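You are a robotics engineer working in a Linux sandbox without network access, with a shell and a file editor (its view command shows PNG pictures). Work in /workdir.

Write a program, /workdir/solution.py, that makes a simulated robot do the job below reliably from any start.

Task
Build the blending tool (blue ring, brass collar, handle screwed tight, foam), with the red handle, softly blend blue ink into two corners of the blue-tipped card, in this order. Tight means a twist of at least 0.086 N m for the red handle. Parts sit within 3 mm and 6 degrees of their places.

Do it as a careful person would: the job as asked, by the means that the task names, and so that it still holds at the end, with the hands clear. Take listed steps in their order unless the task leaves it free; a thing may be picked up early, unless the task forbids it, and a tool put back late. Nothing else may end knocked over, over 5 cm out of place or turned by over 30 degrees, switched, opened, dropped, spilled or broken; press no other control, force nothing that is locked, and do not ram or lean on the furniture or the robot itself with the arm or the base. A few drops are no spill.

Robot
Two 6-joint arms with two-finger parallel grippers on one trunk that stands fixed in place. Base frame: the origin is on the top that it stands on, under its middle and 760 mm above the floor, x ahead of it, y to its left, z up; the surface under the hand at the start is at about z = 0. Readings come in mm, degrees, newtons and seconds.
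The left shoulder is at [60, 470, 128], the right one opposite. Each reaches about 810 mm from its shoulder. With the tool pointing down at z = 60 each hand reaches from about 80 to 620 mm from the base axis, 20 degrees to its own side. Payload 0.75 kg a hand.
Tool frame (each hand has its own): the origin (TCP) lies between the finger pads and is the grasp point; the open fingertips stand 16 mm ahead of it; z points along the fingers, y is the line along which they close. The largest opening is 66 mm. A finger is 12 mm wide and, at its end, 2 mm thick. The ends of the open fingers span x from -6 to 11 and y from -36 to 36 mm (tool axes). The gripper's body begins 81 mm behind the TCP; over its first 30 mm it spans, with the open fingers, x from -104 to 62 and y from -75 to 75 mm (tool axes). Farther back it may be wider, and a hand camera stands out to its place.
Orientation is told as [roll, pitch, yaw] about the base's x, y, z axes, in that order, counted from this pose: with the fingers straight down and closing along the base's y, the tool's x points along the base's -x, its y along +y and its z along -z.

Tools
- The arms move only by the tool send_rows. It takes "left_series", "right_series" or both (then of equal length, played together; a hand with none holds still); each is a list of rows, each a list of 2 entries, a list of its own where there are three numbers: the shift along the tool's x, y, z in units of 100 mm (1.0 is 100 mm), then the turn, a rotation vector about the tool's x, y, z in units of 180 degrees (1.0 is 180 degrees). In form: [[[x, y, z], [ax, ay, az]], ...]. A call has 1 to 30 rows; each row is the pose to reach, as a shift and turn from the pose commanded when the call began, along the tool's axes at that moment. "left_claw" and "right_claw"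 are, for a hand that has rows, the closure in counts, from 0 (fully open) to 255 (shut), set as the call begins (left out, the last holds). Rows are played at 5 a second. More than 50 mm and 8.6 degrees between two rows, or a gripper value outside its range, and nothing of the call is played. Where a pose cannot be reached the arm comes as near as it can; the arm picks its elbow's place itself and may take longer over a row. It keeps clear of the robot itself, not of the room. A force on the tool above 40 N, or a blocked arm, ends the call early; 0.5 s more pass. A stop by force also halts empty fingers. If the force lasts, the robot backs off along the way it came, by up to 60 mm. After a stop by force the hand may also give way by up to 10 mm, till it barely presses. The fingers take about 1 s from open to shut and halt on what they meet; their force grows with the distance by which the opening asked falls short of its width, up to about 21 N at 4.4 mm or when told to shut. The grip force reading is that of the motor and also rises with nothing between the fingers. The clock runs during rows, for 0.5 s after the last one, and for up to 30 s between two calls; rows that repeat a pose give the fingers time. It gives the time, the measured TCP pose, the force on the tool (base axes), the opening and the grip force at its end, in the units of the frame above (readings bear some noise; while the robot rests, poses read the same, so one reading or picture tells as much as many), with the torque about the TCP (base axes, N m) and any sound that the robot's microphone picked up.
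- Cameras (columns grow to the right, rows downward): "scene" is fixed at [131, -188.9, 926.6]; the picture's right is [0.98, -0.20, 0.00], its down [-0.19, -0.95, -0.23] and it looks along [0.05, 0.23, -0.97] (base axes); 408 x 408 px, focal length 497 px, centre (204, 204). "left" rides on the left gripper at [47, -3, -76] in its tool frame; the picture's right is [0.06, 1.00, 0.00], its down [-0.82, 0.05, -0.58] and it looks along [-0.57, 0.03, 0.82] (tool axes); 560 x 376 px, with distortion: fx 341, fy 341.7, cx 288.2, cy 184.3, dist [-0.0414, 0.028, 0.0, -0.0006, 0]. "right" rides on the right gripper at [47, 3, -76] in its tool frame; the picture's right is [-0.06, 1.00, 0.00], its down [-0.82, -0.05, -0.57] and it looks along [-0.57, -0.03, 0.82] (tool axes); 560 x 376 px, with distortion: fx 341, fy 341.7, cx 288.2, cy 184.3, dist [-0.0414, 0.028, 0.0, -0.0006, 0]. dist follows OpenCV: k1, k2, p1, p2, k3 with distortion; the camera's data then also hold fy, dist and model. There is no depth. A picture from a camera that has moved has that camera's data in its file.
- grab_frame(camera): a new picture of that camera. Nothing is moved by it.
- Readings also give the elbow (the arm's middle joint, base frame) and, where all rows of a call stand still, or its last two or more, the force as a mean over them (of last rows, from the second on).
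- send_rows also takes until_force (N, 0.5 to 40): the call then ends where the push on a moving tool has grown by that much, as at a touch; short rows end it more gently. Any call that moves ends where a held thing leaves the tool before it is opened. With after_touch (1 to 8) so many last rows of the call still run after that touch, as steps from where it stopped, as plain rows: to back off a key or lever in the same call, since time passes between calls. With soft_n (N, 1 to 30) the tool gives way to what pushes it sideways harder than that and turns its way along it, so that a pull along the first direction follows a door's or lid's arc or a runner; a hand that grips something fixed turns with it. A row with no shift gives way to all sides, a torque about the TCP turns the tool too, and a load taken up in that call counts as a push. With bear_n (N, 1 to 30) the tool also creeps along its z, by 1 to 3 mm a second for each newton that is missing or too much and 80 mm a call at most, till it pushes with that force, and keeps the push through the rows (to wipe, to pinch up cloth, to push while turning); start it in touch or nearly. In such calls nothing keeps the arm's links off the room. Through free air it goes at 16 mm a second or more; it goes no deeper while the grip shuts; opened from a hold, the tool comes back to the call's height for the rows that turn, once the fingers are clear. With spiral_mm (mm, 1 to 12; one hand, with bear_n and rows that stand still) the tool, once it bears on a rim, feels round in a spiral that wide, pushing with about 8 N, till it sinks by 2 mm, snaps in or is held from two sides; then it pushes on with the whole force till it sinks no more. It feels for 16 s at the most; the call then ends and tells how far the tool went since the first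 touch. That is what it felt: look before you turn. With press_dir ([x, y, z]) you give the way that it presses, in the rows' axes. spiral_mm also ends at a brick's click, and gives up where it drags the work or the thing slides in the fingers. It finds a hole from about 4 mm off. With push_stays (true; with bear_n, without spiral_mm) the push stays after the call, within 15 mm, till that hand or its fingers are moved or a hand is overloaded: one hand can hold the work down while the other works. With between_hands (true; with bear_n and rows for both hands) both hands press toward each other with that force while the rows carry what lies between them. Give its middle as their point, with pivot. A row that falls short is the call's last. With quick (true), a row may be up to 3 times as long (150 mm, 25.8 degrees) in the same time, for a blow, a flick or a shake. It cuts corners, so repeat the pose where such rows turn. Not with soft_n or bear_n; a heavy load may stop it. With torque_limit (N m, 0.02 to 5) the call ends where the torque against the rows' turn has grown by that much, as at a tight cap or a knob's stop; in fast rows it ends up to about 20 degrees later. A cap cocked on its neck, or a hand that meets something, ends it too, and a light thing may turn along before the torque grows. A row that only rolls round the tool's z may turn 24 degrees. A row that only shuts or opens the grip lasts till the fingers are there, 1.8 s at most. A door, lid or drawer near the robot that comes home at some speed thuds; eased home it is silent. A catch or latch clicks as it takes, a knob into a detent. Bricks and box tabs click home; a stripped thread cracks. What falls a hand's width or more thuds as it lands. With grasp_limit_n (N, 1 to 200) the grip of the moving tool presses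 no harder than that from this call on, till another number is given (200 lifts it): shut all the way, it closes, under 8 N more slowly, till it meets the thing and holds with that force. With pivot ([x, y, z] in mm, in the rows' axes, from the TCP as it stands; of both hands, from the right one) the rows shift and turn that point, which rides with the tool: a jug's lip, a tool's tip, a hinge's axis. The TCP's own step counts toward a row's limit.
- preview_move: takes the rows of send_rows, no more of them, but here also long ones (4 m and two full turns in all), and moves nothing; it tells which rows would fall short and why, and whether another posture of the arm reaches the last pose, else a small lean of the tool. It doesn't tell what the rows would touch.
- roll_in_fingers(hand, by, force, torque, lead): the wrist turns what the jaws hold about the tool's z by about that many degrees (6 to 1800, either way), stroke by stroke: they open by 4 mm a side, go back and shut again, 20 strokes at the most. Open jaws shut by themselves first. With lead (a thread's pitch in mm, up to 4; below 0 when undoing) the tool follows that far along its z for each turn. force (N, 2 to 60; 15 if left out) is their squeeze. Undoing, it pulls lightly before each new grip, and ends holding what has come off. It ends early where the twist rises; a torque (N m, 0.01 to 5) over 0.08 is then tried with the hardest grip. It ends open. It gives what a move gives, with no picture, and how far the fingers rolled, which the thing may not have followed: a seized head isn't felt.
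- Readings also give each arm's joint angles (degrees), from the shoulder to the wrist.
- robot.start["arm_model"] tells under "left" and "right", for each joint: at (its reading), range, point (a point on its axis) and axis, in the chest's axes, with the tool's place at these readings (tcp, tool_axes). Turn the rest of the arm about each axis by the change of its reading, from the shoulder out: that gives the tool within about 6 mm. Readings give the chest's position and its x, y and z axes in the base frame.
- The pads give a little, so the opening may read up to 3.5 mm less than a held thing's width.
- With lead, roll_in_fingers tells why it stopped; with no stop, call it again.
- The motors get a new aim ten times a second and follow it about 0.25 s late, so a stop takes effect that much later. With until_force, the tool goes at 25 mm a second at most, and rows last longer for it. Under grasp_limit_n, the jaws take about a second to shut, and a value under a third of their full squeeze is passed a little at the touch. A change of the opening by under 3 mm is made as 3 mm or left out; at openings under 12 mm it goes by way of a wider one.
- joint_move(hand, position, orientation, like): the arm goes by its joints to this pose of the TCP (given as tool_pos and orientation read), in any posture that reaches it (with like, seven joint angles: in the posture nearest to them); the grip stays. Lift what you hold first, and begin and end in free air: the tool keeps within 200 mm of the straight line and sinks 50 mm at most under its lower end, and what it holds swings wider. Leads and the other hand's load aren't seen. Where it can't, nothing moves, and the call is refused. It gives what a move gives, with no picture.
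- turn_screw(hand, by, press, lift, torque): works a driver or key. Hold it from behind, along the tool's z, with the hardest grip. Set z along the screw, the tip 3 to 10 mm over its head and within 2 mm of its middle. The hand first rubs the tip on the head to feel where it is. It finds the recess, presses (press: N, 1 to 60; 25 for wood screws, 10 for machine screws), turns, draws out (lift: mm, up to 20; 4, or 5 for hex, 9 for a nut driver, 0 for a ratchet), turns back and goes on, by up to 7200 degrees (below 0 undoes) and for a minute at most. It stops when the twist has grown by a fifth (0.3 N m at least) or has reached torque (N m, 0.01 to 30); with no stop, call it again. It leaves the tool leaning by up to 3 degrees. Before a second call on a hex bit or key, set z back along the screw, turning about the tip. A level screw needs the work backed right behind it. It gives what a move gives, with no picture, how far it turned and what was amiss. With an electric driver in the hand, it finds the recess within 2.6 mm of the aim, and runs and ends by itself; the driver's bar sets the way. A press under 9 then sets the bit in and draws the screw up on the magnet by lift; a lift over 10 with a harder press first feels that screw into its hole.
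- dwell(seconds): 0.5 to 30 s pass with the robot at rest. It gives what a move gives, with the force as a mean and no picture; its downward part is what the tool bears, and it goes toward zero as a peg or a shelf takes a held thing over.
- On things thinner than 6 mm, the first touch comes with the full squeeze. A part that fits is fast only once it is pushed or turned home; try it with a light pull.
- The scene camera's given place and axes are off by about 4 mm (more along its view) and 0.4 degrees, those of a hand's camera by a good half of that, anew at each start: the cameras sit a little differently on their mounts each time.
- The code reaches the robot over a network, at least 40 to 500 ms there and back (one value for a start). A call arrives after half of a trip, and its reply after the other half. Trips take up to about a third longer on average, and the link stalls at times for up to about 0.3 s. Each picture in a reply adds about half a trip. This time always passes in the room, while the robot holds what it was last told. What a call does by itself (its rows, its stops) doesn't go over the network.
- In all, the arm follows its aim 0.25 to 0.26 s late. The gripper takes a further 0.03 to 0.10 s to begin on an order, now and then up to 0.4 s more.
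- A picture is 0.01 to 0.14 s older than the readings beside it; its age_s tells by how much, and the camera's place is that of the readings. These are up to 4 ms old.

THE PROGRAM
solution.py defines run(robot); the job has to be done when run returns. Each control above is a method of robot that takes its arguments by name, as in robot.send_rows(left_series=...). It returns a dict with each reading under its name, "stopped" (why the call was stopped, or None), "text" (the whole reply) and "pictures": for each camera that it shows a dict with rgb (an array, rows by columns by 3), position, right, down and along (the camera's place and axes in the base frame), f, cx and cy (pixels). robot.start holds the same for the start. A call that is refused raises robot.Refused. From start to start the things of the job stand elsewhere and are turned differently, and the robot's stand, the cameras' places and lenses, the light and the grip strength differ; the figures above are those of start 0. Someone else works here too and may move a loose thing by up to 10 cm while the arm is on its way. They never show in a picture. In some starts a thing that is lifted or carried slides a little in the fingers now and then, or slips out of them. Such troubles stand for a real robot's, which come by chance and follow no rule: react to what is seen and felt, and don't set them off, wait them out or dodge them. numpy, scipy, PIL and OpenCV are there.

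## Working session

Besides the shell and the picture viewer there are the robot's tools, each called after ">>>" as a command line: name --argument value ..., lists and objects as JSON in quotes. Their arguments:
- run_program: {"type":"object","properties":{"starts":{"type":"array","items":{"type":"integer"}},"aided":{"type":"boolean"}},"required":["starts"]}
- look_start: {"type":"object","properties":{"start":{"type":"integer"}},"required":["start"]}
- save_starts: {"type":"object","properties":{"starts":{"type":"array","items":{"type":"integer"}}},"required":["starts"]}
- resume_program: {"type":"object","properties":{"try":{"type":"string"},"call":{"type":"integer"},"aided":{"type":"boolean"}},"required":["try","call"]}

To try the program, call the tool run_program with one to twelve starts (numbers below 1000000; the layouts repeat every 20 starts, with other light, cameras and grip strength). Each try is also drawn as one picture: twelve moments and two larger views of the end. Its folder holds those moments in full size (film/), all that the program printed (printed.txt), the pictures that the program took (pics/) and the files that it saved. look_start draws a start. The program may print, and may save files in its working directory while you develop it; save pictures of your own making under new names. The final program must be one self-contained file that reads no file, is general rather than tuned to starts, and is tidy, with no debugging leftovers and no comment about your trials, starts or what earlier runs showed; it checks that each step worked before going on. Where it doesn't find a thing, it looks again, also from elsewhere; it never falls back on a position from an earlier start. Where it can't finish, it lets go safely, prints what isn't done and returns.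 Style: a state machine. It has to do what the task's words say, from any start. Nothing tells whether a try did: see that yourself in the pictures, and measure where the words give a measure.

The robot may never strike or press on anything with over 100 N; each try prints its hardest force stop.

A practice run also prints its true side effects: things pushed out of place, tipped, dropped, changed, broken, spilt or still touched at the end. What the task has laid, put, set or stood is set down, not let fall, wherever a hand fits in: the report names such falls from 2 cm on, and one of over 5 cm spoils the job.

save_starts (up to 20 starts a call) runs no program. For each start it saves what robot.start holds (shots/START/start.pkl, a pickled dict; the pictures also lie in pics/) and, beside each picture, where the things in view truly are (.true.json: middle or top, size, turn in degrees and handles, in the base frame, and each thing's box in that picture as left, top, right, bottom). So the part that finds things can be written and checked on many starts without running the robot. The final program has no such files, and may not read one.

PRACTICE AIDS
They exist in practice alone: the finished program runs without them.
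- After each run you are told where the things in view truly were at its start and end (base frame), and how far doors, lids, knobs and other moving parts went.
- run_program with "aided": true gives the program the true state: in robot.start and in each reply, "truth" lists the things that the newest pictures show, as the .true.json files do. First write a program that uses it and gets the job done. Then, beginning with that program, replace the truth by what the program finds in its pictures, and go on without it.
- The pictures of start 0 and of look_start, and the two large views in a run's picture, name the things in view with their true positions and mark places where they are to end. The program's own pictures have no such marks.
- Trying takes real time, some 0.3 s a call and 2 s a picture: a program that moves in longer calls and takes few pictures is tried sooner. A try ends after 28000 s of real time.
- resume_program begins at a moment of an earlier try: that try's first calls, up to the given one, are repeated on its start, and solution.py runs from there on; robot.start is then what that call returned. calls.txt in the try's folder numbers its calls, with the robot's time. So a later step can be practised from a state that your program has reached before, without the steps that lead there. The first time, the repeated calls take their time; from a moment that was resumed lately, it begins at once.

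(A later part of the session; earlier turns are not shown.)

View /workdir/tmp/m0.png

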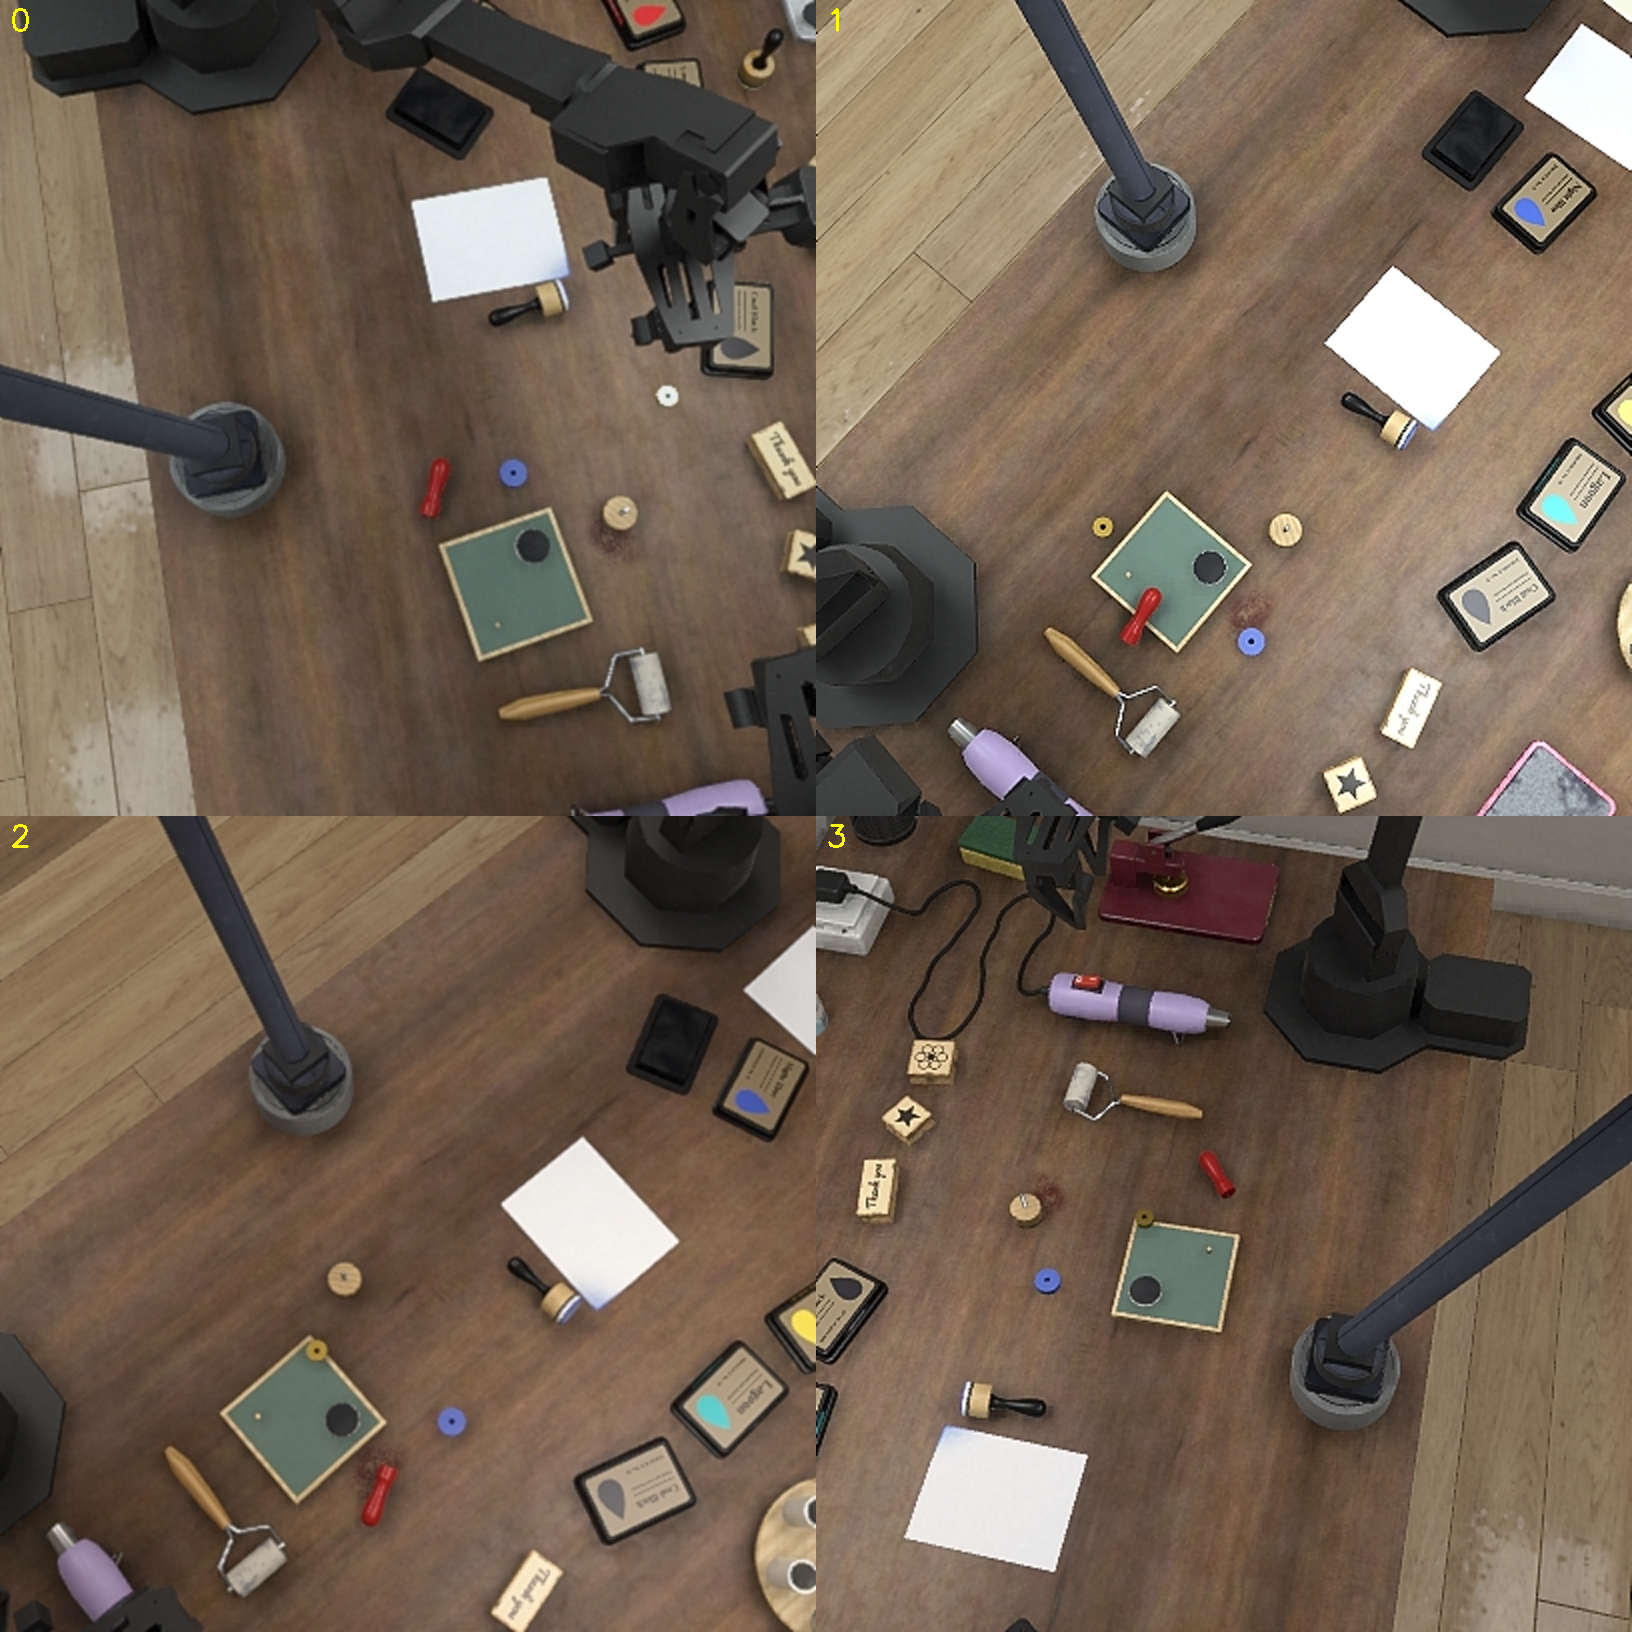

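View /workdir/tmp/m2.png

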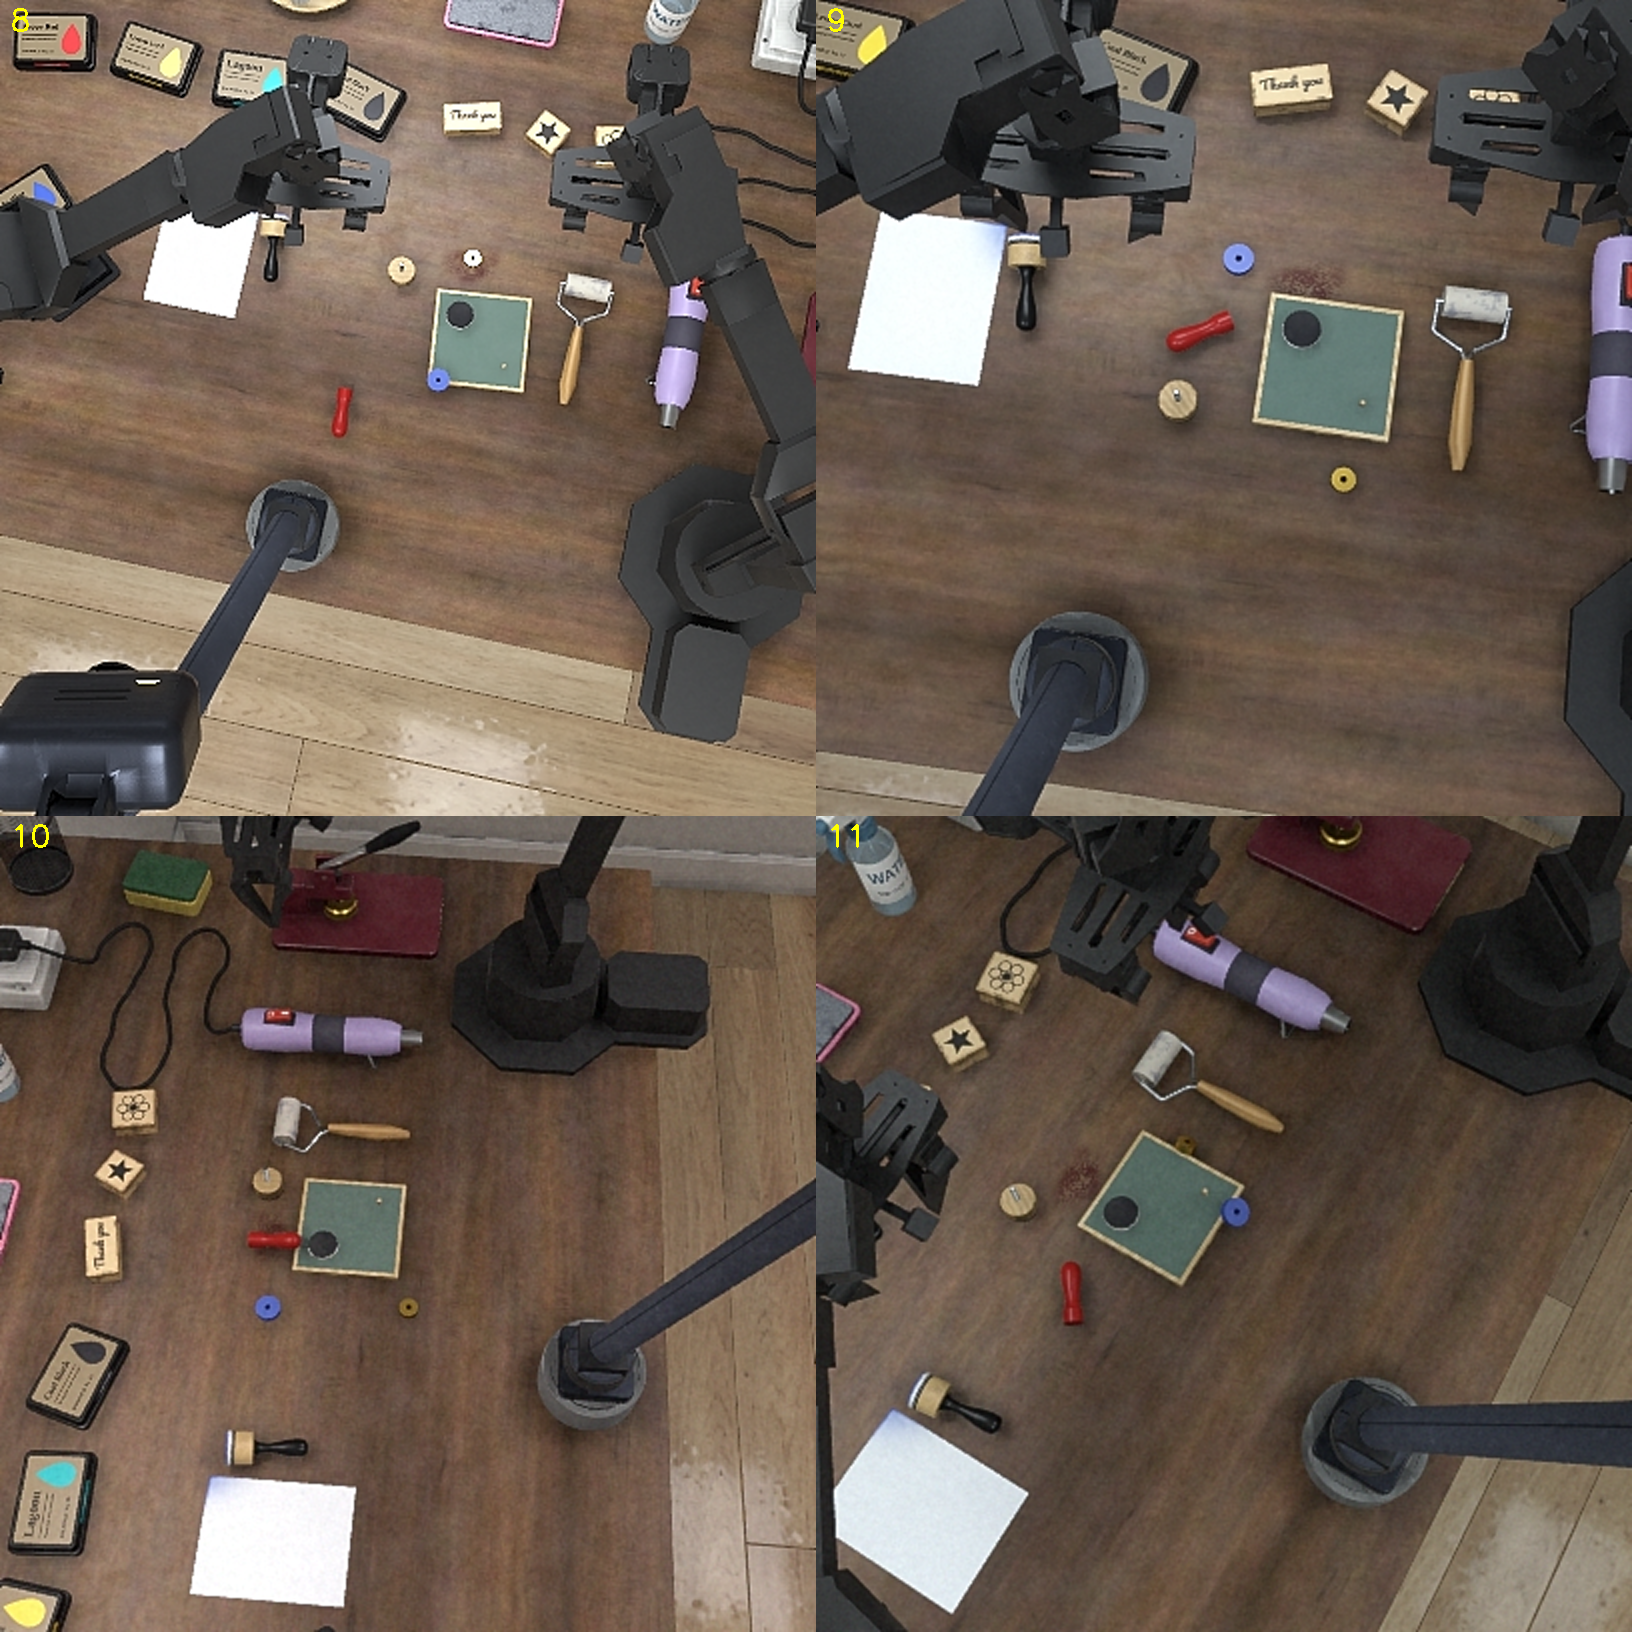

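View /workdir/tmp/m4.png

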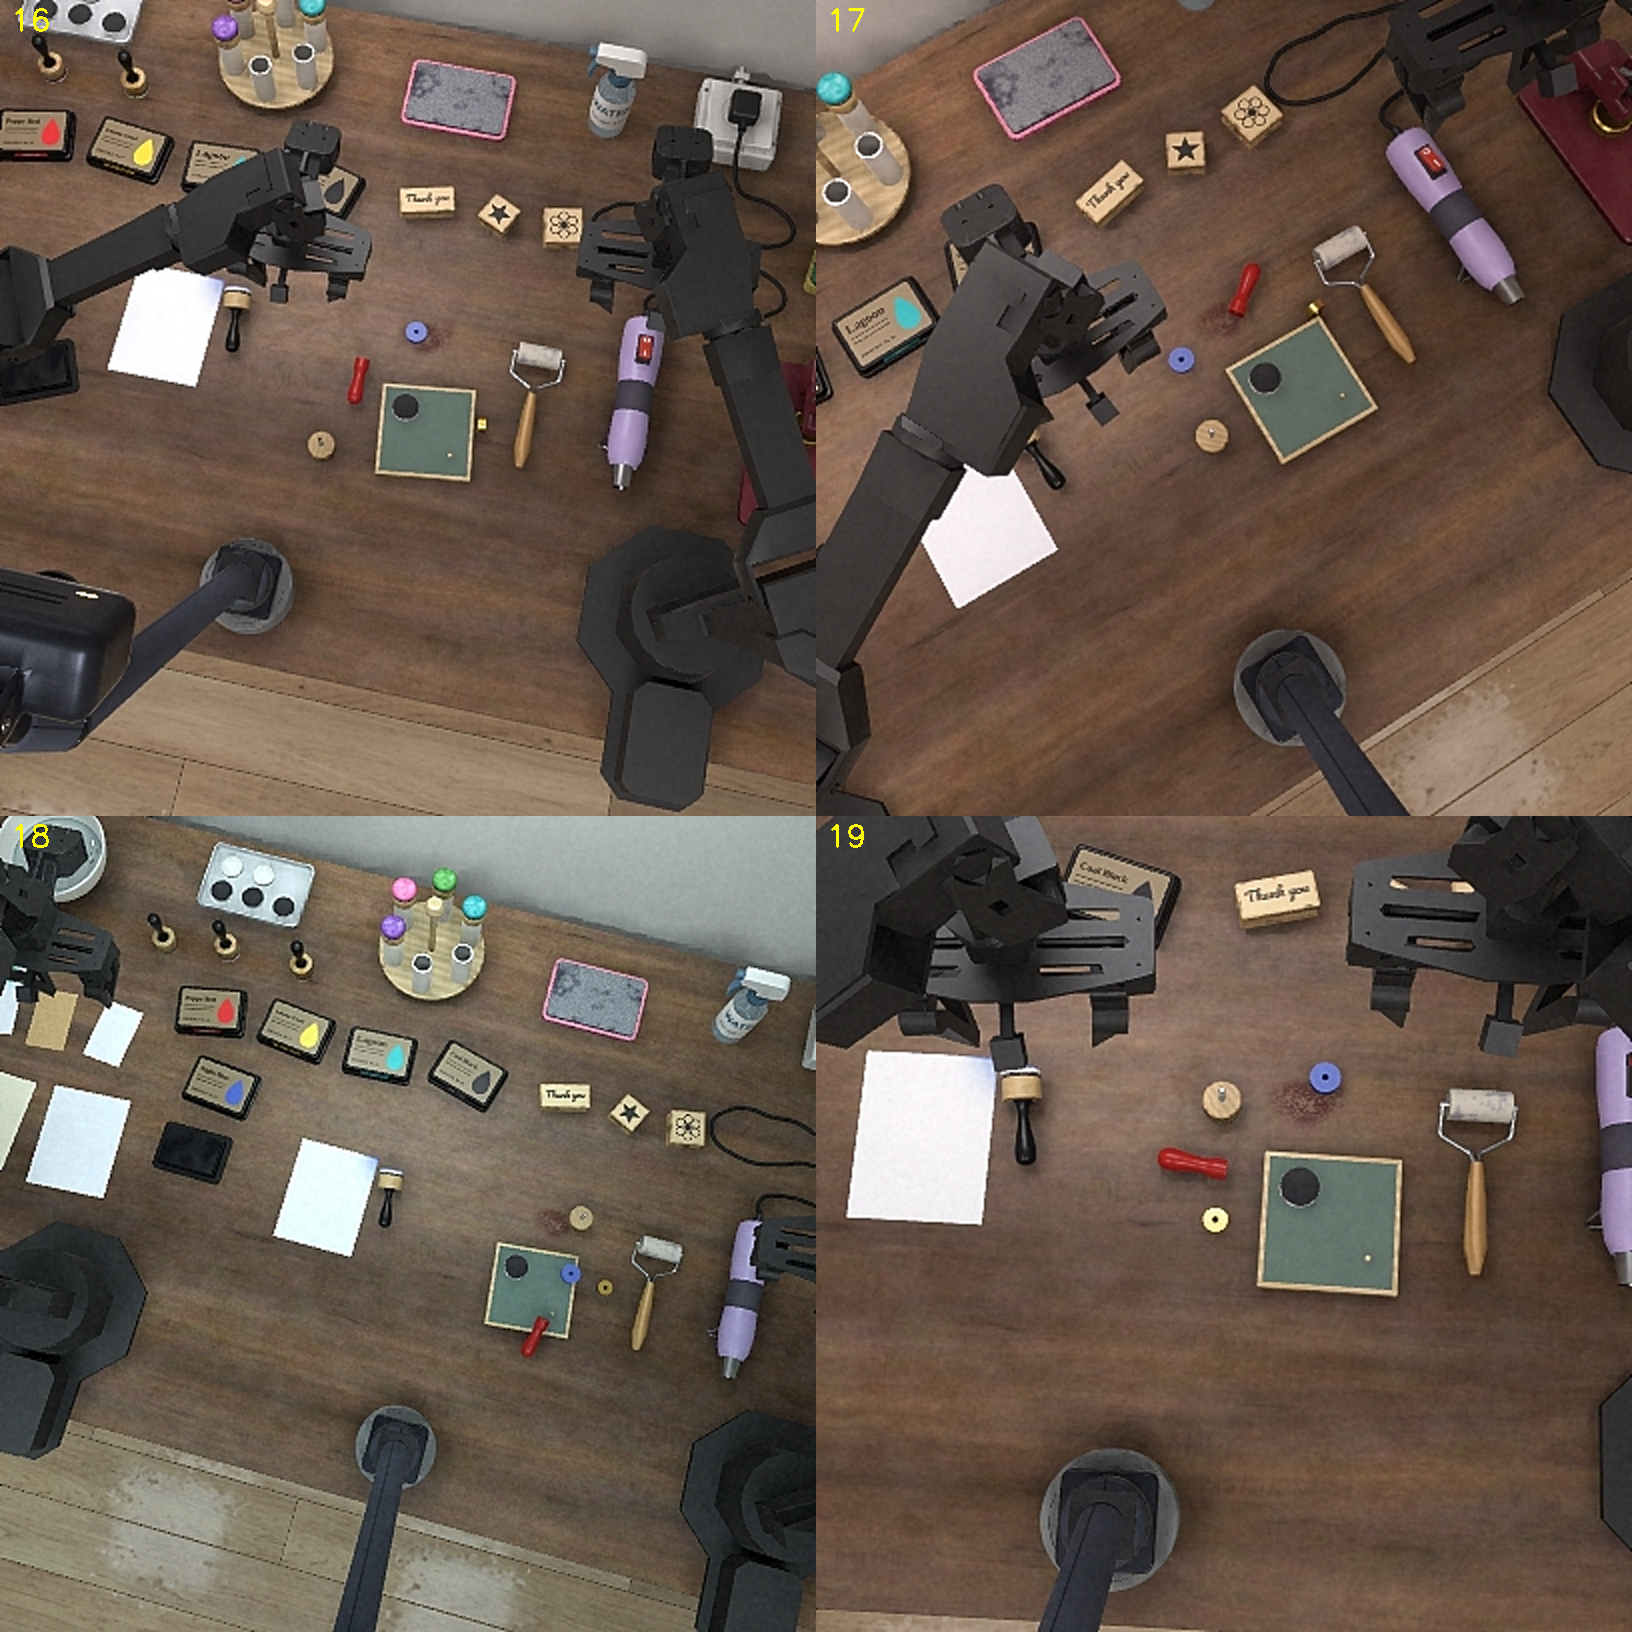

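>>> look_start --start 18

```text
time_s: 0.0
left_tool_pos: [396.4, 470.4, 245.8]
left_orientation: [-0.1, 0.5, -0.1]
left_ft_force: [-0.5, -1.0, 0.2]
left_moment: [-0.01, 0.03, 0.0]
left_width: 66.0
left_grasp_force: 0.0
left_joint angles: [-0.1, -4.0, 0.0, 91.3, 0.1, 93.2, -0.2]
left_elbow: [98.9, 470.0, 431.2]
right_tool_pos: [295.1, -350.3, 250.7]
right_orientation: [0.0, 0.5, 0.1]
right_ft_force: [-0.3, -1.1, 1.1]
right_moment: [0.0, 0.01, 0.01]
right_width: 66.0
right_grasp_force: 0.0
right_joint angles: [26.8, -17.6, 0.0, 104.1, 0.2, 93.9, 26.7]
right_elbow: [30.0, -485.0, 431.9]
chest position: [0.0, 0.0, 127.9]
chest axes: [[1.0, -0.0002, 0.0], [0.0002, 1.0, 0.0], [0.0, 0.0, 1.0]]
pictures: runs/002_start18/pics/000_scene.png, runs/002_start18/pics/000_right.png, runs/002_start18/pics/000_left.png
```

View /workdir/runs/002_start18/pics/000_scene.png

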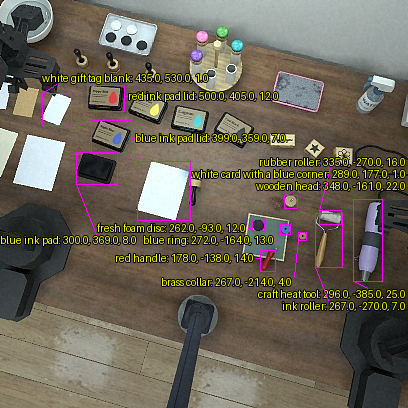

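```bash
cd /workdir; mkdir -p dev; cat > dev/base.py <<'E'
import math, pickle, time
import numpy as np, cv2
from scipy.spatial.transform import Rotation as Rot
R0=np.diag([-1.,1.,-1.])
def R_of(o): return Rot.from_euler('xyz',o,degrees=True).as_matrix()@R0
def ori_of(R): return Rot.from_matrix(R@R0).as_euler('xyz',degrees=True)
class Rob:
    def __init__(s,robot):
        s.r=robot; s.last=robot.start; s.log=[('start',{},robot.start)]
    def call(s,name,tag='',**kw):
        out=getattr(s.r,name)(**kw)
        s.log.append((name+':'+tag,kw,out))
        if 'left_tool_pos' in out: s.last=out
        return out
    def pose(s,h): return np.array(s.last[h+'_tool_pos'],float),R_of(s.last[h+'_orientation'])
    def rows(s,h,p,R,step=30,astep=7,hold=0):
        p0,Ra=s.pose(h)
        d=Ra.T@(np.array(p,float)-p0); w=Rot.from_matrix(Ra.T@R).as_rotvec(degrees=True)
        n=max(1,math.ceil(max(np.linalg.norm(d)/step,np.linalg.norm(w)/astep)))
        n=min(n,30-hold)
        rows=[[list(d*k/n/100),list(w*k/n/180)] for k in range(1,n+1)]
        return rows+[rows[-1]]*hold
    def go(s,h,p,R,tag='',step=30,astep=7,hold=0,claw=None,**kw):
        kw[h+'_series']=s.rows(h,p,R,step,astep,hold)
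        if claw is not None: kw[h+'_claw']=claw
        o=s.call('send_rows',tag,**kw)
        q,Q=s.pose(h)
        print(tag,h,'t',o['time_s'],'err',np.round(q-p,1),np.round(Rot.from_matrix(Q@R.T).as_rotvec(degrees=True),1),'F',o[h+'_ft_force'],o['stopped'],list(o.get('pictures',{})))
        return o
    def save(s): pickle.dump(s.log,open('log.pkl','wb'))
E
cat > dev/e1.py <<'E'
def run(robot):
    b=Rob(robot)
    print([k for k in dir(robot) if not k.startswith('_')])
    T={t['name']:t for t in robot.start['truth']}
    try:
        o=b.go('left',[330,330,250],R_of([0,0,0]),'away')
        print(o['text']); print(o.keys())
        o=b.call('grab_frame','scene',camera='scene'); print(o['text'],o.keys())
        for name,z in [('wooden head',120),('wooden head',70),('blue ring',100),('blue ring',35),('red handle',100),('red handle',45),('fresh foam disc',100),('fresh foam disc',45)]:
            c=np.array(T[name]['centre']); p=np.array([c[0],c[1],z])
            b.go('right',p,R_of([0,0,0]),name,hold=2)
            b.go('right',p,R_of([0,0,0]),name,hold=2)
            b.call('grab_frame',name,camera='right')
        b.go('right',[260,-130,150],R_of([0,0,0]),'up')
    finally:
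        b.save()
E
cat dev/base.py dev/e1.py > solution.py
```

```text
(no output)
```

>>> run_program --starts '[0]' --aided true

```text
start 0: the program ran to its end; ended at 28 s after 27 calls; force stops 0; side effects: none; picture: runs/003_start0/film.png
truly, at the start (base frame, mm): wooden head middle [345.0, -118.0, 22.0], turned -4.0 degrees; blue ring middle [258.0, -61.0, 4.0], turned 131.0 degrees; brass collar middle [419.0, -17.0, 4.0], turned -79.0 degrees; fresh foam disc middle [260.0, -131.0, 12.0], turned -83.0 degrees; red handle middle [184.0, -60.0, 9.0], turned 156.0 degrees; white card with a blue corner middle [289.0, 177.0, 1.0], its own corners [[220.0, 231.0, 0.0], [219.0, 123.0, 0.0], [359.0, 122.0, 0.0], [359.0, 230.0, 0.0]], 100% lying open; blue foam pad middle [342.0, 99.0, 19.0], turned -84.0 degrees; blending tool for blue ink middle [303.0, 94.0, 13.0], turned -84.0 degrees; black ink pad lid middle [504.0, 35.0, 12.0], turned -106.0 degrees; black ink pad middle [504.0, 35.0, 8.0], turned -106.0 degrees; teal ink pad lid middle [500.0, 160.0, 12.0], turned -87.0 degrees; rubber stamp middle [505.0, -100.0, 12.0], turned -76.0 degrees; teal ink pad middle [500.0, 160.0, 8.0], turned -87.0 degrees; heat tool switch middle [355.0, -386.0, 55.0], turned to -12.0 degrees (shut -12.0, open 12.0); blending parts board middle [238.0, -161.0, 9.0], turned 97.0 degrees; craft heat tool middle [296.0, -385.0, 25.0], turned -90.0 degrees
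truly, at the end (base frame, mm): wooden head middle [345.0, -118.0, 22.0], turned -4.0 degrees; blue ring middle [258.0, -61.0, 4.0], turned 131.0 degrees; brass collar middle [419.0, -17.0, 4.0], turned -79.0 degrees; fresh foam disc middle [260.0, -131.0, 12.0], turned -83.0 degrees; red handle middle [184.0, -60.0, 9.0], turned 156.0 degrees; white card with a blue corner middle [289.0, 177.0, 1.0], its own corners [[220.0, 231.0, 0.0], [219.0, 123.0, 0.0], [359.0, 122.0, 0.0], [359.0, 230.0, 0.0]], 100% lying open; blending parts board middle [238.0, -161.0, 9.0], turned 97.0 degrees; ink roller middle [267.0, -270.0, 7.0], turned -90.0 degrees; rubber roller middle [335.0, -270.0, 16.0], turned to 1.8 degrees (shut 0.0, open 360.0); blue ink pad lid middle [343.0, 385.0, 7.0], turned -49.0 degrees; blue ink pad middle [267.0, 321.0, 8.0], turned -44.0 degrees; blending tool for blue ink middle [303.0, 94.0, 13.0], turned -84.0 degrees; blue foam pad middle [342.0, 99.0, 19.0], turned -84.0 degrees; rubber stamp middle [505.0, -100.0, 12.0], turned -76.0 degrees; star stamp middle [505.0, -190.0, 12.0], turned -117.0 degrees; craft heat tool middle [296.0, -385.0, 25.0], turned -90.0 degrees
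truly, parts that move: heat tool switch turns from -12 (shut) to 12 (open) degrees: -12 at the start, -12 to -12 on the way, -12 at the end; rubber roller turns from 0 (shut) to 360 (open) degrees: 1.8 at the start, 1.8 to 1.8 on the way, 1.8 at the end
eft_elbow: [68.0, 466.0, 434.0]
right_tool_pos: [319.8, -314.5, 332.4]
right_orientation: [-0.3, 0.5, 0.1]
right_ft_force: [0.4, -0.1, 0.3]
right_moment: [0.04, -0.07, 0.01]
right_width: 66.1
right_grasp_force: 0.0
right_joint angles: [30.9, -7.2, 0.0, 78.0, 0.0, 109.8, 30.8]
right_elbow: [79.0, -459.0, 433.0]
left joints allow a turn about the tool's z of: [200.0, -140.0]
chest position: [-0.1, 0.1, 127.8]
chest axes: [[1.0, 0.0, 0.0], [0.0, 1.0, 0.0], [0.0, 0.0, 1.0]]
dict_keys(['stopped', 'text', 'time_s', 'left_tool_pos', 'left_orientation', 'left_ft_force', 'left_moment', 'left_width', 'left_grasp_force', 'left_joint angles', 'left_elbow', 'right_tool_pos', 'right_orientation', 'right_ft_force', 'right_moment', 'right_width', 'right_grasp_force', 'right_joint angles', 'right_elbow', "left joints allow a turn about the tool's z of", 'chest position', 'chest axes', 'truth', 'pictures'])
taken dict_keys(['stopped', 'text', 'taken', 'truth', 'pictures'])
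wooden head right t 5.8 err [-0.6 -3.5  1. ] [-0.4  0.  -0.2] F [-6.3, -8.0, -1.4] None []
wooden head right t 7.0 err [ 1.1 -0.4 -0.8] [-0.  -0.1 -0.1] F [-6.2, -7.5, -2.2] None []
wooden head right t 8.4 err [3.2 4.1 4.9] [ 0.7 -0.6  0.1] F [2.3, 1.5, 4.4] None []
wooden head right t 9.6 err [-0.3  0.3 -0.5] [-0.1  0.1  0. ] F [2.5, 2.8, 3.3] None []
blue ring right t 11.5 err [ -1.6  -2.1 -13.8] [-1.5  0.9  0. ] F [-2.7, -5.9, -3.3] None []
blue ring right t 12.6 err [-0.6 -1.5 -8.2] [-0.9  0.3  0. ] F [0.6, -0.3, -4.7] None []
blue ring right t 14.1 err [ 2.5  6.3 22.5] [ 2.4 -1.2  0.1] F [2.2, 3.0, 3.8] None []
blue ring right t 15.2 err [-0.3  0.1  0.6] [ 0.1 -0.1  0.1] F [1.2, 2.5, 4.4] None []
red handle right t 17.1 err [  1.   -2.1 -17.7] [-1.6  0.4  0.1] F [4.1, 8.9, -2.9] None []
red handle right t 18.2 err [-0.9 -4.1 -3.5] [-1.   0.4 -0.1] F [0.8, -0.5, -5.2] None []
red handle right t 19.7 err [ 1.5  5.7 20.1] [ 2.5 -0.7 -0.1] F [0.9, 0.9, 3.2] None []
red handle right t 20.9 err [0.4 1.6 0.5] [-0.  -0.1 -0.1] F [1.7, 3.2, 5.1] None []
fresh foam disc right t 22.7 err [ -1.8   1.5 -12. ] [-1.3  0.6 -0.1] F [5.1, 10.6, -2.6] None []
fresh foam disc right t 23.9 err [ 0.4 -1.7 -0.8] [-0.2  0.5  0. ] F [6.4, 9.6, -2.1] None []
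fresh foam disc right t 25.3 err [ 1.7  1.1 15. ] [ 1.6 -0.9  0. ] F [1.3, 2.0, 5.2] None []
fresh foam disc right t 26.5 err [ 0.2 -0.3 -1.5] [-0.1  0.   0. ] F [0.4, -0.8, 3.8] None []
up right t 27.9 err [ -1.6  -2.4 -19.9] [-2.1  1.1  0. ] F [0.0, -0.6, -6.6] None []
```

```bash
cd /workdir; ls runs/003_start0 runs/003_start0/pics; head -5 runs/003_start0/calls.txt | cut -c1-300; head -12 runs/003_start0/printed.txt; cat > dev/mont.py <<'E'
import sys,cv2,numpy as np,os
def mont(ims,out,cols=2,scale=1,labels=None):
    ims=[cv2.resize(i,None,fx=scale,fy=scale,interpolation=cv2.INTER_CUBIC if scale>1 else cv2.INTER_AREA) if scale!=1 else i.copy() for i in ims]
    H=max(i.shape[0] for i in ims);W=max(i.shape[1] for i in ims)
    rows=(len(ims)+cols-1)//cols
    M=np.zeros((rows*H,cols*W,3),np.uint8)
    for k,i in enumerate(ims):
        if i.ndim==2: i=cv2.cvtColor(i,cv2.COLOR_GRAY2BGR)
        i=np.ascontiguousarray(i)
        if labels: cv2.putText(i,str(labels[k]),(4,14),0,0.45,(0,255,255),1)
        M[k//cols*H:k//cols*H+i.shape[0],k%cols*W:k%cols*W+i.shape[1]]=i
    cv2.imwrite(out,M)
if __name__=='__main__':
    out,cols,scale=sys.argv[1],int(sys.argv[2]),float(sys.argv[3])
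    fs=sys.argv[4:]
    mont([cv2.imread(f) for f in fs],out,cols,scale,[os.path.basename(f) for f in fs])
E
python3 dev/mont.py tmp/a.png 3 1 $(ls runs/003_start0/pics/*right.png | tail -8)
```

```text
runs/003_start0:
calls.txt
film
film.png
log.pkl
pics
printed.txt
solution.py

runs/003_start0/pics:
000_left.json
000_left.png
000_right.json
000_right.png
000_scene.json
000_scene.png
002_scene.json
002_scene.png
005_right.json
005_right.png
009_right.json
009_right.png
012_right.json
012_right.png
016_right.json
016_right.png
019_right.json
019_right.png
023_right.json
023_right.png
026_right.json
026_right.png
030_right.json
030_right.png
1 2.8 s send_rows
2 2.9 s grab_frame
3 5.8 s send_rows
4 7.0 s send_rows
5 7.1 s grab_frame
['Refused', 'start']
away left t 2.8 err [ 3.  -3.6 -3.8] [-0.4  0.4 -0.1] F [8.5, -4.5, 3.1] None []
time_s: 2.8
left_tool_pos: [333.0, 326.4, 246.2]
left_orientation: [-0.4, 0.4, -0.1]
left_ft_force: [8.5, -4.5, 3.1]
left_moment: [-0.07, -0.27, 0.01]
left_width: 66.1
left_grasp_force: 0.0
left_joint angles: [27.4, -9.5, 0.0, 97.2, 0.5, 92.5, 27.3]
left_elbow: [68.0, 466.0, 434.0]
right_tool_pos: [319.8, -314.5, 332.4]
```

View /workdir/tmp/a.png

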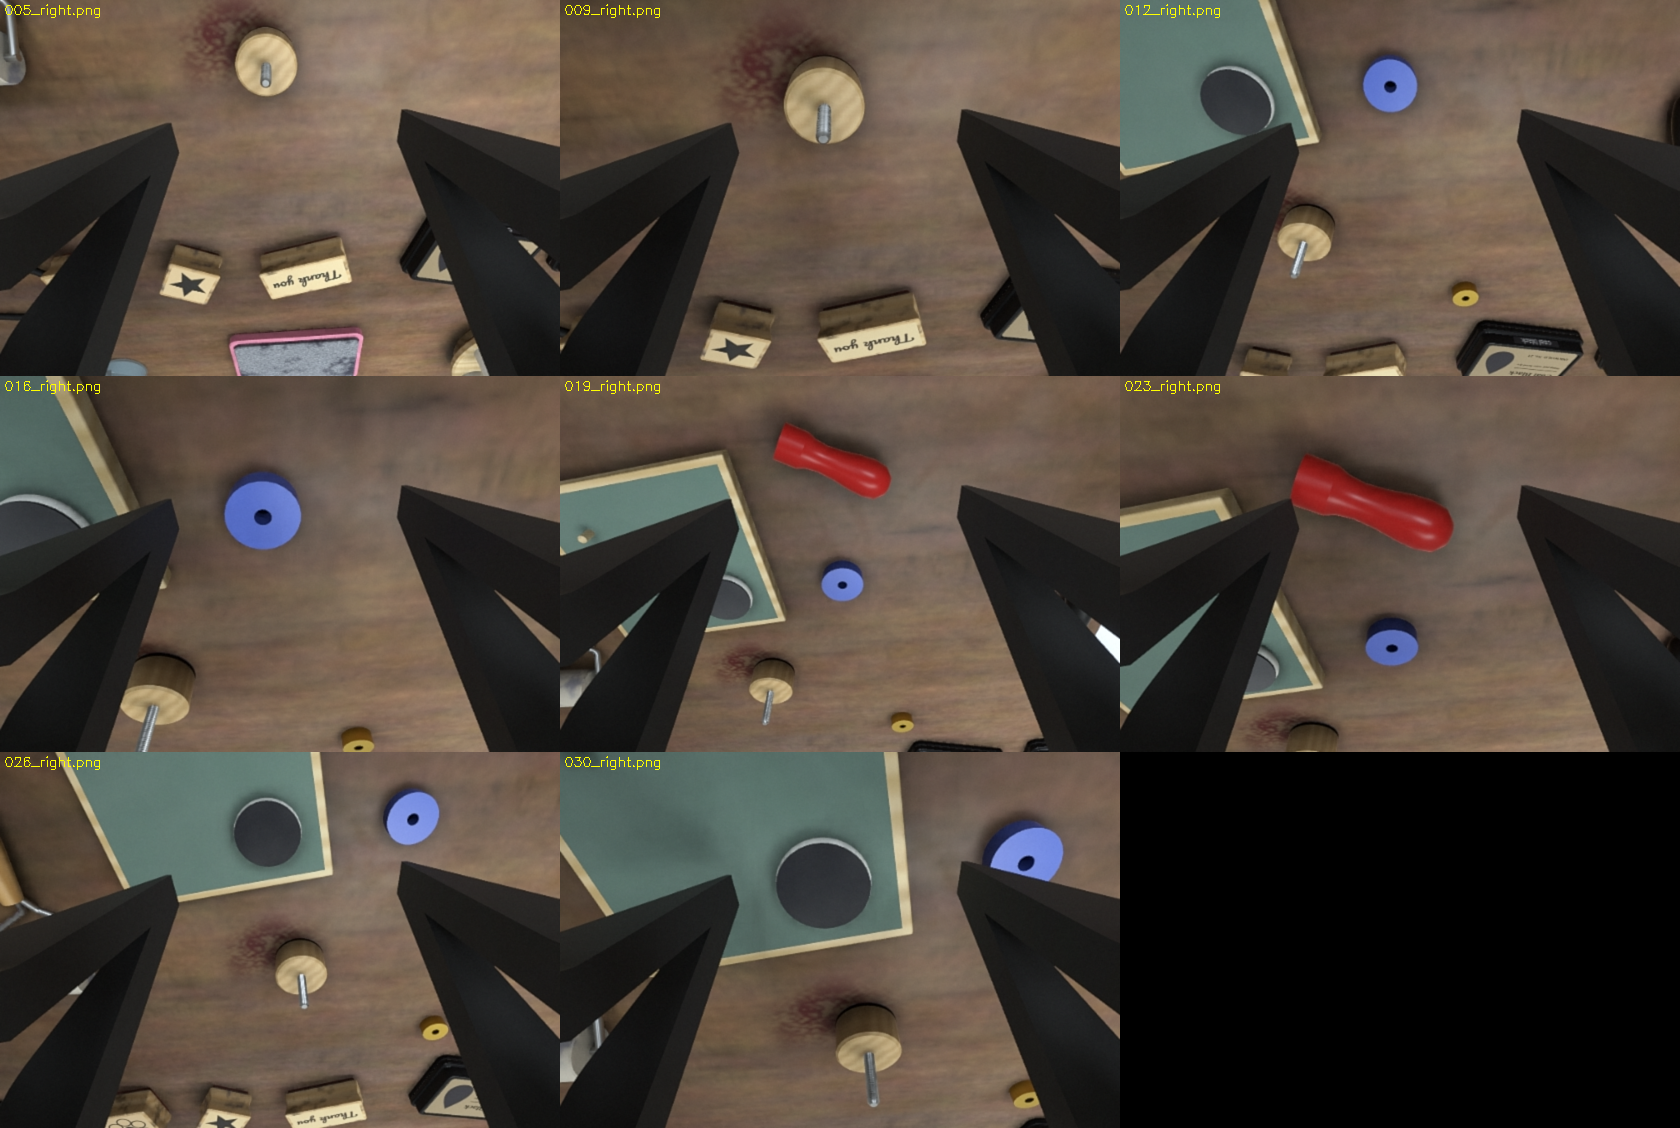

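```bash
cd /workdir; python3 - <<'E'
import sys; sys.path.insert(0,'dev')
from mont import *
P='runs/003_start0/pics/'
c=lambda f,x,y,w=130,h=130: cv2.imread(P+f)[y:y+h,x:x+w]
mont([c('009_right.png',200,35),c('030_right.png',245,240),c('016_right.png',200,75),c('023_right.png',160,60,190),c('019_right.png',0,110),c('030_right.png',200,65)],'tmp/a.png',3,3)
E
```

```text
(no output)
```

View /workdir/tmp/a.png

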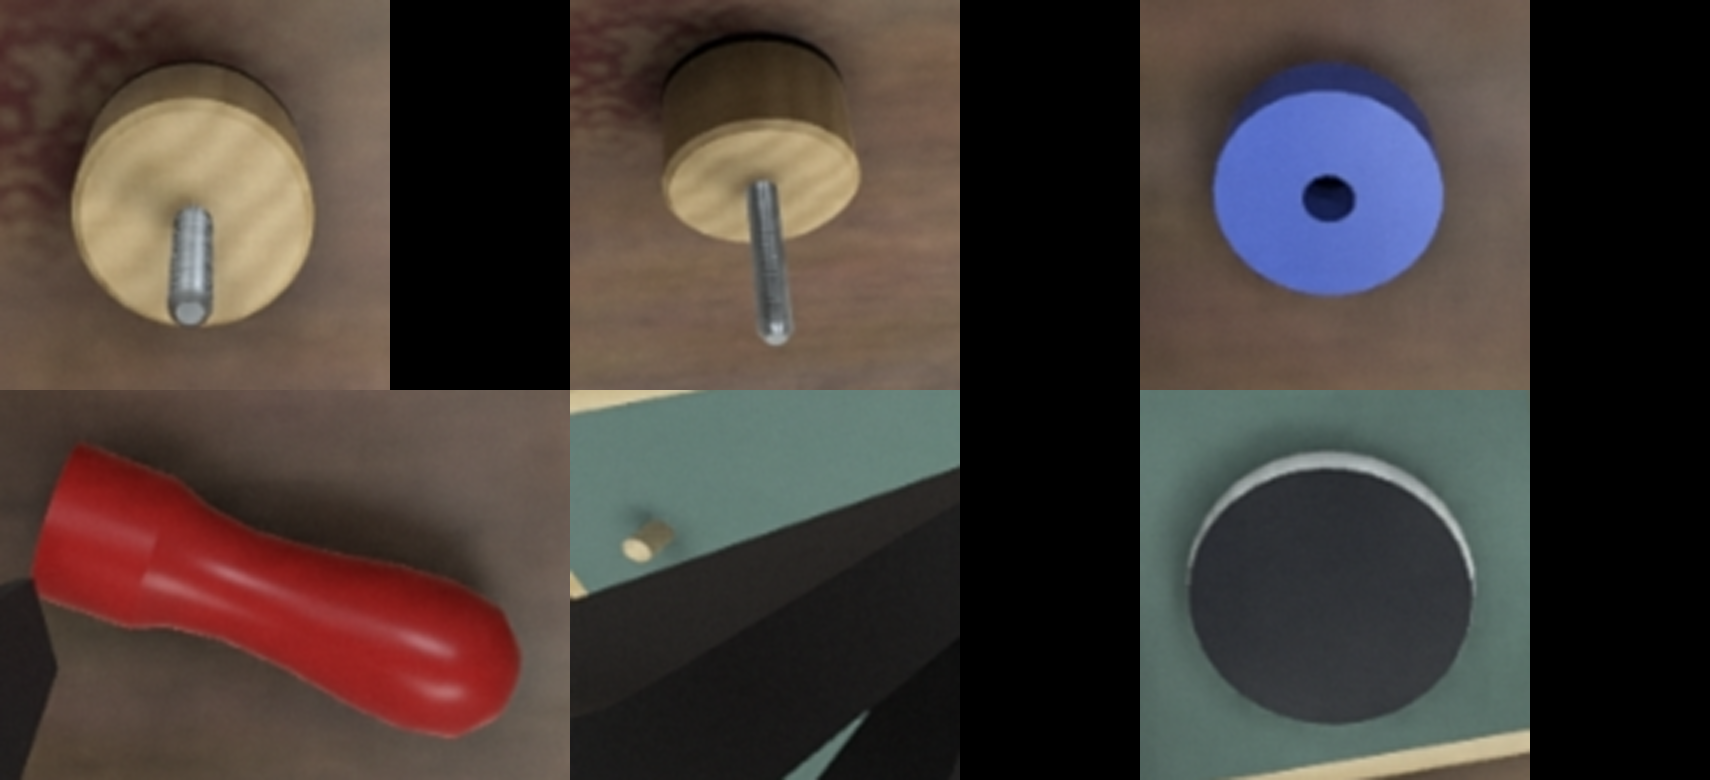

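```bash
cd /workdir; cat > dev/kin.py <<'E'
def rotv(w):
    return Rot.from_rotvec(w).as_matrix()
class Kin:
    IDX=[0,1,3,4,5,6]
    def __init__(s,start,h):
        m=start['arm_model'][h]; I=s.IDX
        s.at=np.radians(m['at'])[I]; s.pt=np.array(m['point'])[I]+start['chest position']
        s.ax=np.array(m['axis'])[I]; s.ax/=np.linalg.norm(s.ax,axis=1)[:,None]
        s.p=np.array(m['tcp'])+start['chest position']
        u,_,v=np.linalg.svd(np.array(m['tool_axes']).T); s.R=u@v
        s.rng=np.radians(m['range'])[I]
    def chain(s,q):
        R=np.eye(3);t=np.zeros(3);P=[];A=[]
        for j in range(6):
            P.append(R@s.pt[j]+t);A.append(R@s.ax[j])
            Rj=rotv(s.ax[j]*(q[j]-s.at[j]))
            t=t+R@(s.pt[j]-Rj@s.pt[j]);R=R@Rj
        return R@s.p+t,R@s.R,np.array(P),np.array(A)
    def fk(s,q): return s.chain(q)[:2]
    def jac(s,q):
        p,R,P,A=s.chain(q); return np.vstack([np.cross(A,p-P).T,A.T])
    def ik(s,p,R,q):
        q=np.array(q,float)
        for _ in range(40):
            a,A,P,X=s.chain(q); J=np.vstack([np.cross(X,a-P).T,200*X.T])
            e=np.r_[p-a,200*Rot.from_matrix(R@A.T).as_rotvec()]
            if np.abs(e).max()<1e-3: break
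            d=np.linalg.solve(J.T@J+1e-1*np.eye(6),J.T@e); q+=d*min(1,0.3/np.abs(d).max())
        return q
def q_of(o,h): return np.radians(o[h+'_joint angles'])[Kin.IDX]
E
cat > dev/e2.py <<'E'
def run(robot):
    b=Rob(robot)
    K={h:Kin(robot.start,h) for h in('left','right')}
    cmd={h:K[h].at.copy() for h in K}
    def goq(h,qs,tag,hold=2):
        p0,Ra=K[h].fk(cmd[h]); rows=[]
        for q in list(qs)+[qs[-1]]*hold:
            p,R=K[h].fk(q)
            rows.append([list(Ra.T@(p-p0)/100),list(Rot.from_matrix(Ra.T@R).as_rotvec()/np.pi)])
        o=b.call('send_rows',tag,**{h+'_series':rows}); cmd[h]=qs[-1].copy()
        o['cmd']=cmd[h].copy(); o['hand']=h
        if o['stopped']: print(o['stopped'])
        return o
    def go(h,p,R,tag):
        p0,Ra=K[h].fk(cmd[h]); p=np.array(p,float)
        w=Rot.from_matrix(R@Ra.T).as_rotvec()
        n=max(2,math.ceil(max(np.linalg.norm(p-p0)/30,np.degrees(np.linalg.norm(w))/7)))
        q=cmd[h];qs=[]
        for k in range(1,n+1):
            q=K[h].ik(p0+(p-p0)*k/n,rotv(w*k/n)@Ra,q);qs.append(q)
        for i in range(0,n,26): goq(h,qs[i:i+26],tag)
    rng=np.random.default_rng(1)
    try:
        go('left',[300,470,280],R_of([0,0,0]),'away')
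        go('right',[300,-470,280],R_of([0,0,0]),'away')
        b.call('grab_frame','scene',camera='scene')
        for h,sg in(('right',-1),('left',1)):
            for k in range(26):
                p=[rng.uniform(170,360),sg*rng.uniform(30,280),rng.uniform(95,200)]
                yaw=rng.uniform(-60,60)-sg*20*0
                tilt=rotv(np.zeros(3))
                if k>=16:
                    a=rng.uniform(0,2*np.pi); tilt=rotv(np.radians(rng.uniform(15,35))*np.array([np.cos(a),np.sin(a),0]))
                    p[2]=max(p[2],120); p[1]=sg*rng.uniform(130,280)
                go(h,p,tilt@R_of([0,0,yaw]),'pose')
                b.call('grab_frame','cal',camera=h)
            go(h,[280,sg*100,110],R_of([0,0,0]),'pose')
            for j in range(6):
                for d in [3,.5,.25,.25,-.5,-.5,-.5,-.5,-1,-1,-.25]:
                    q=cmd[h].copy(); q[j]+=np.radians(d); goq(h,[q],'step%d'%j)
                    if h=='right' and d in(3,-.25): b.call('grab_frame','step',camera=h)
            go(h,[300,sg*470,280],R_of([0,0,0]),'away')
    finally:
        b.save()
E
cat dev/base.py dev/kin.py dev/e2.py > solution.py
```

```text
(no output)
```

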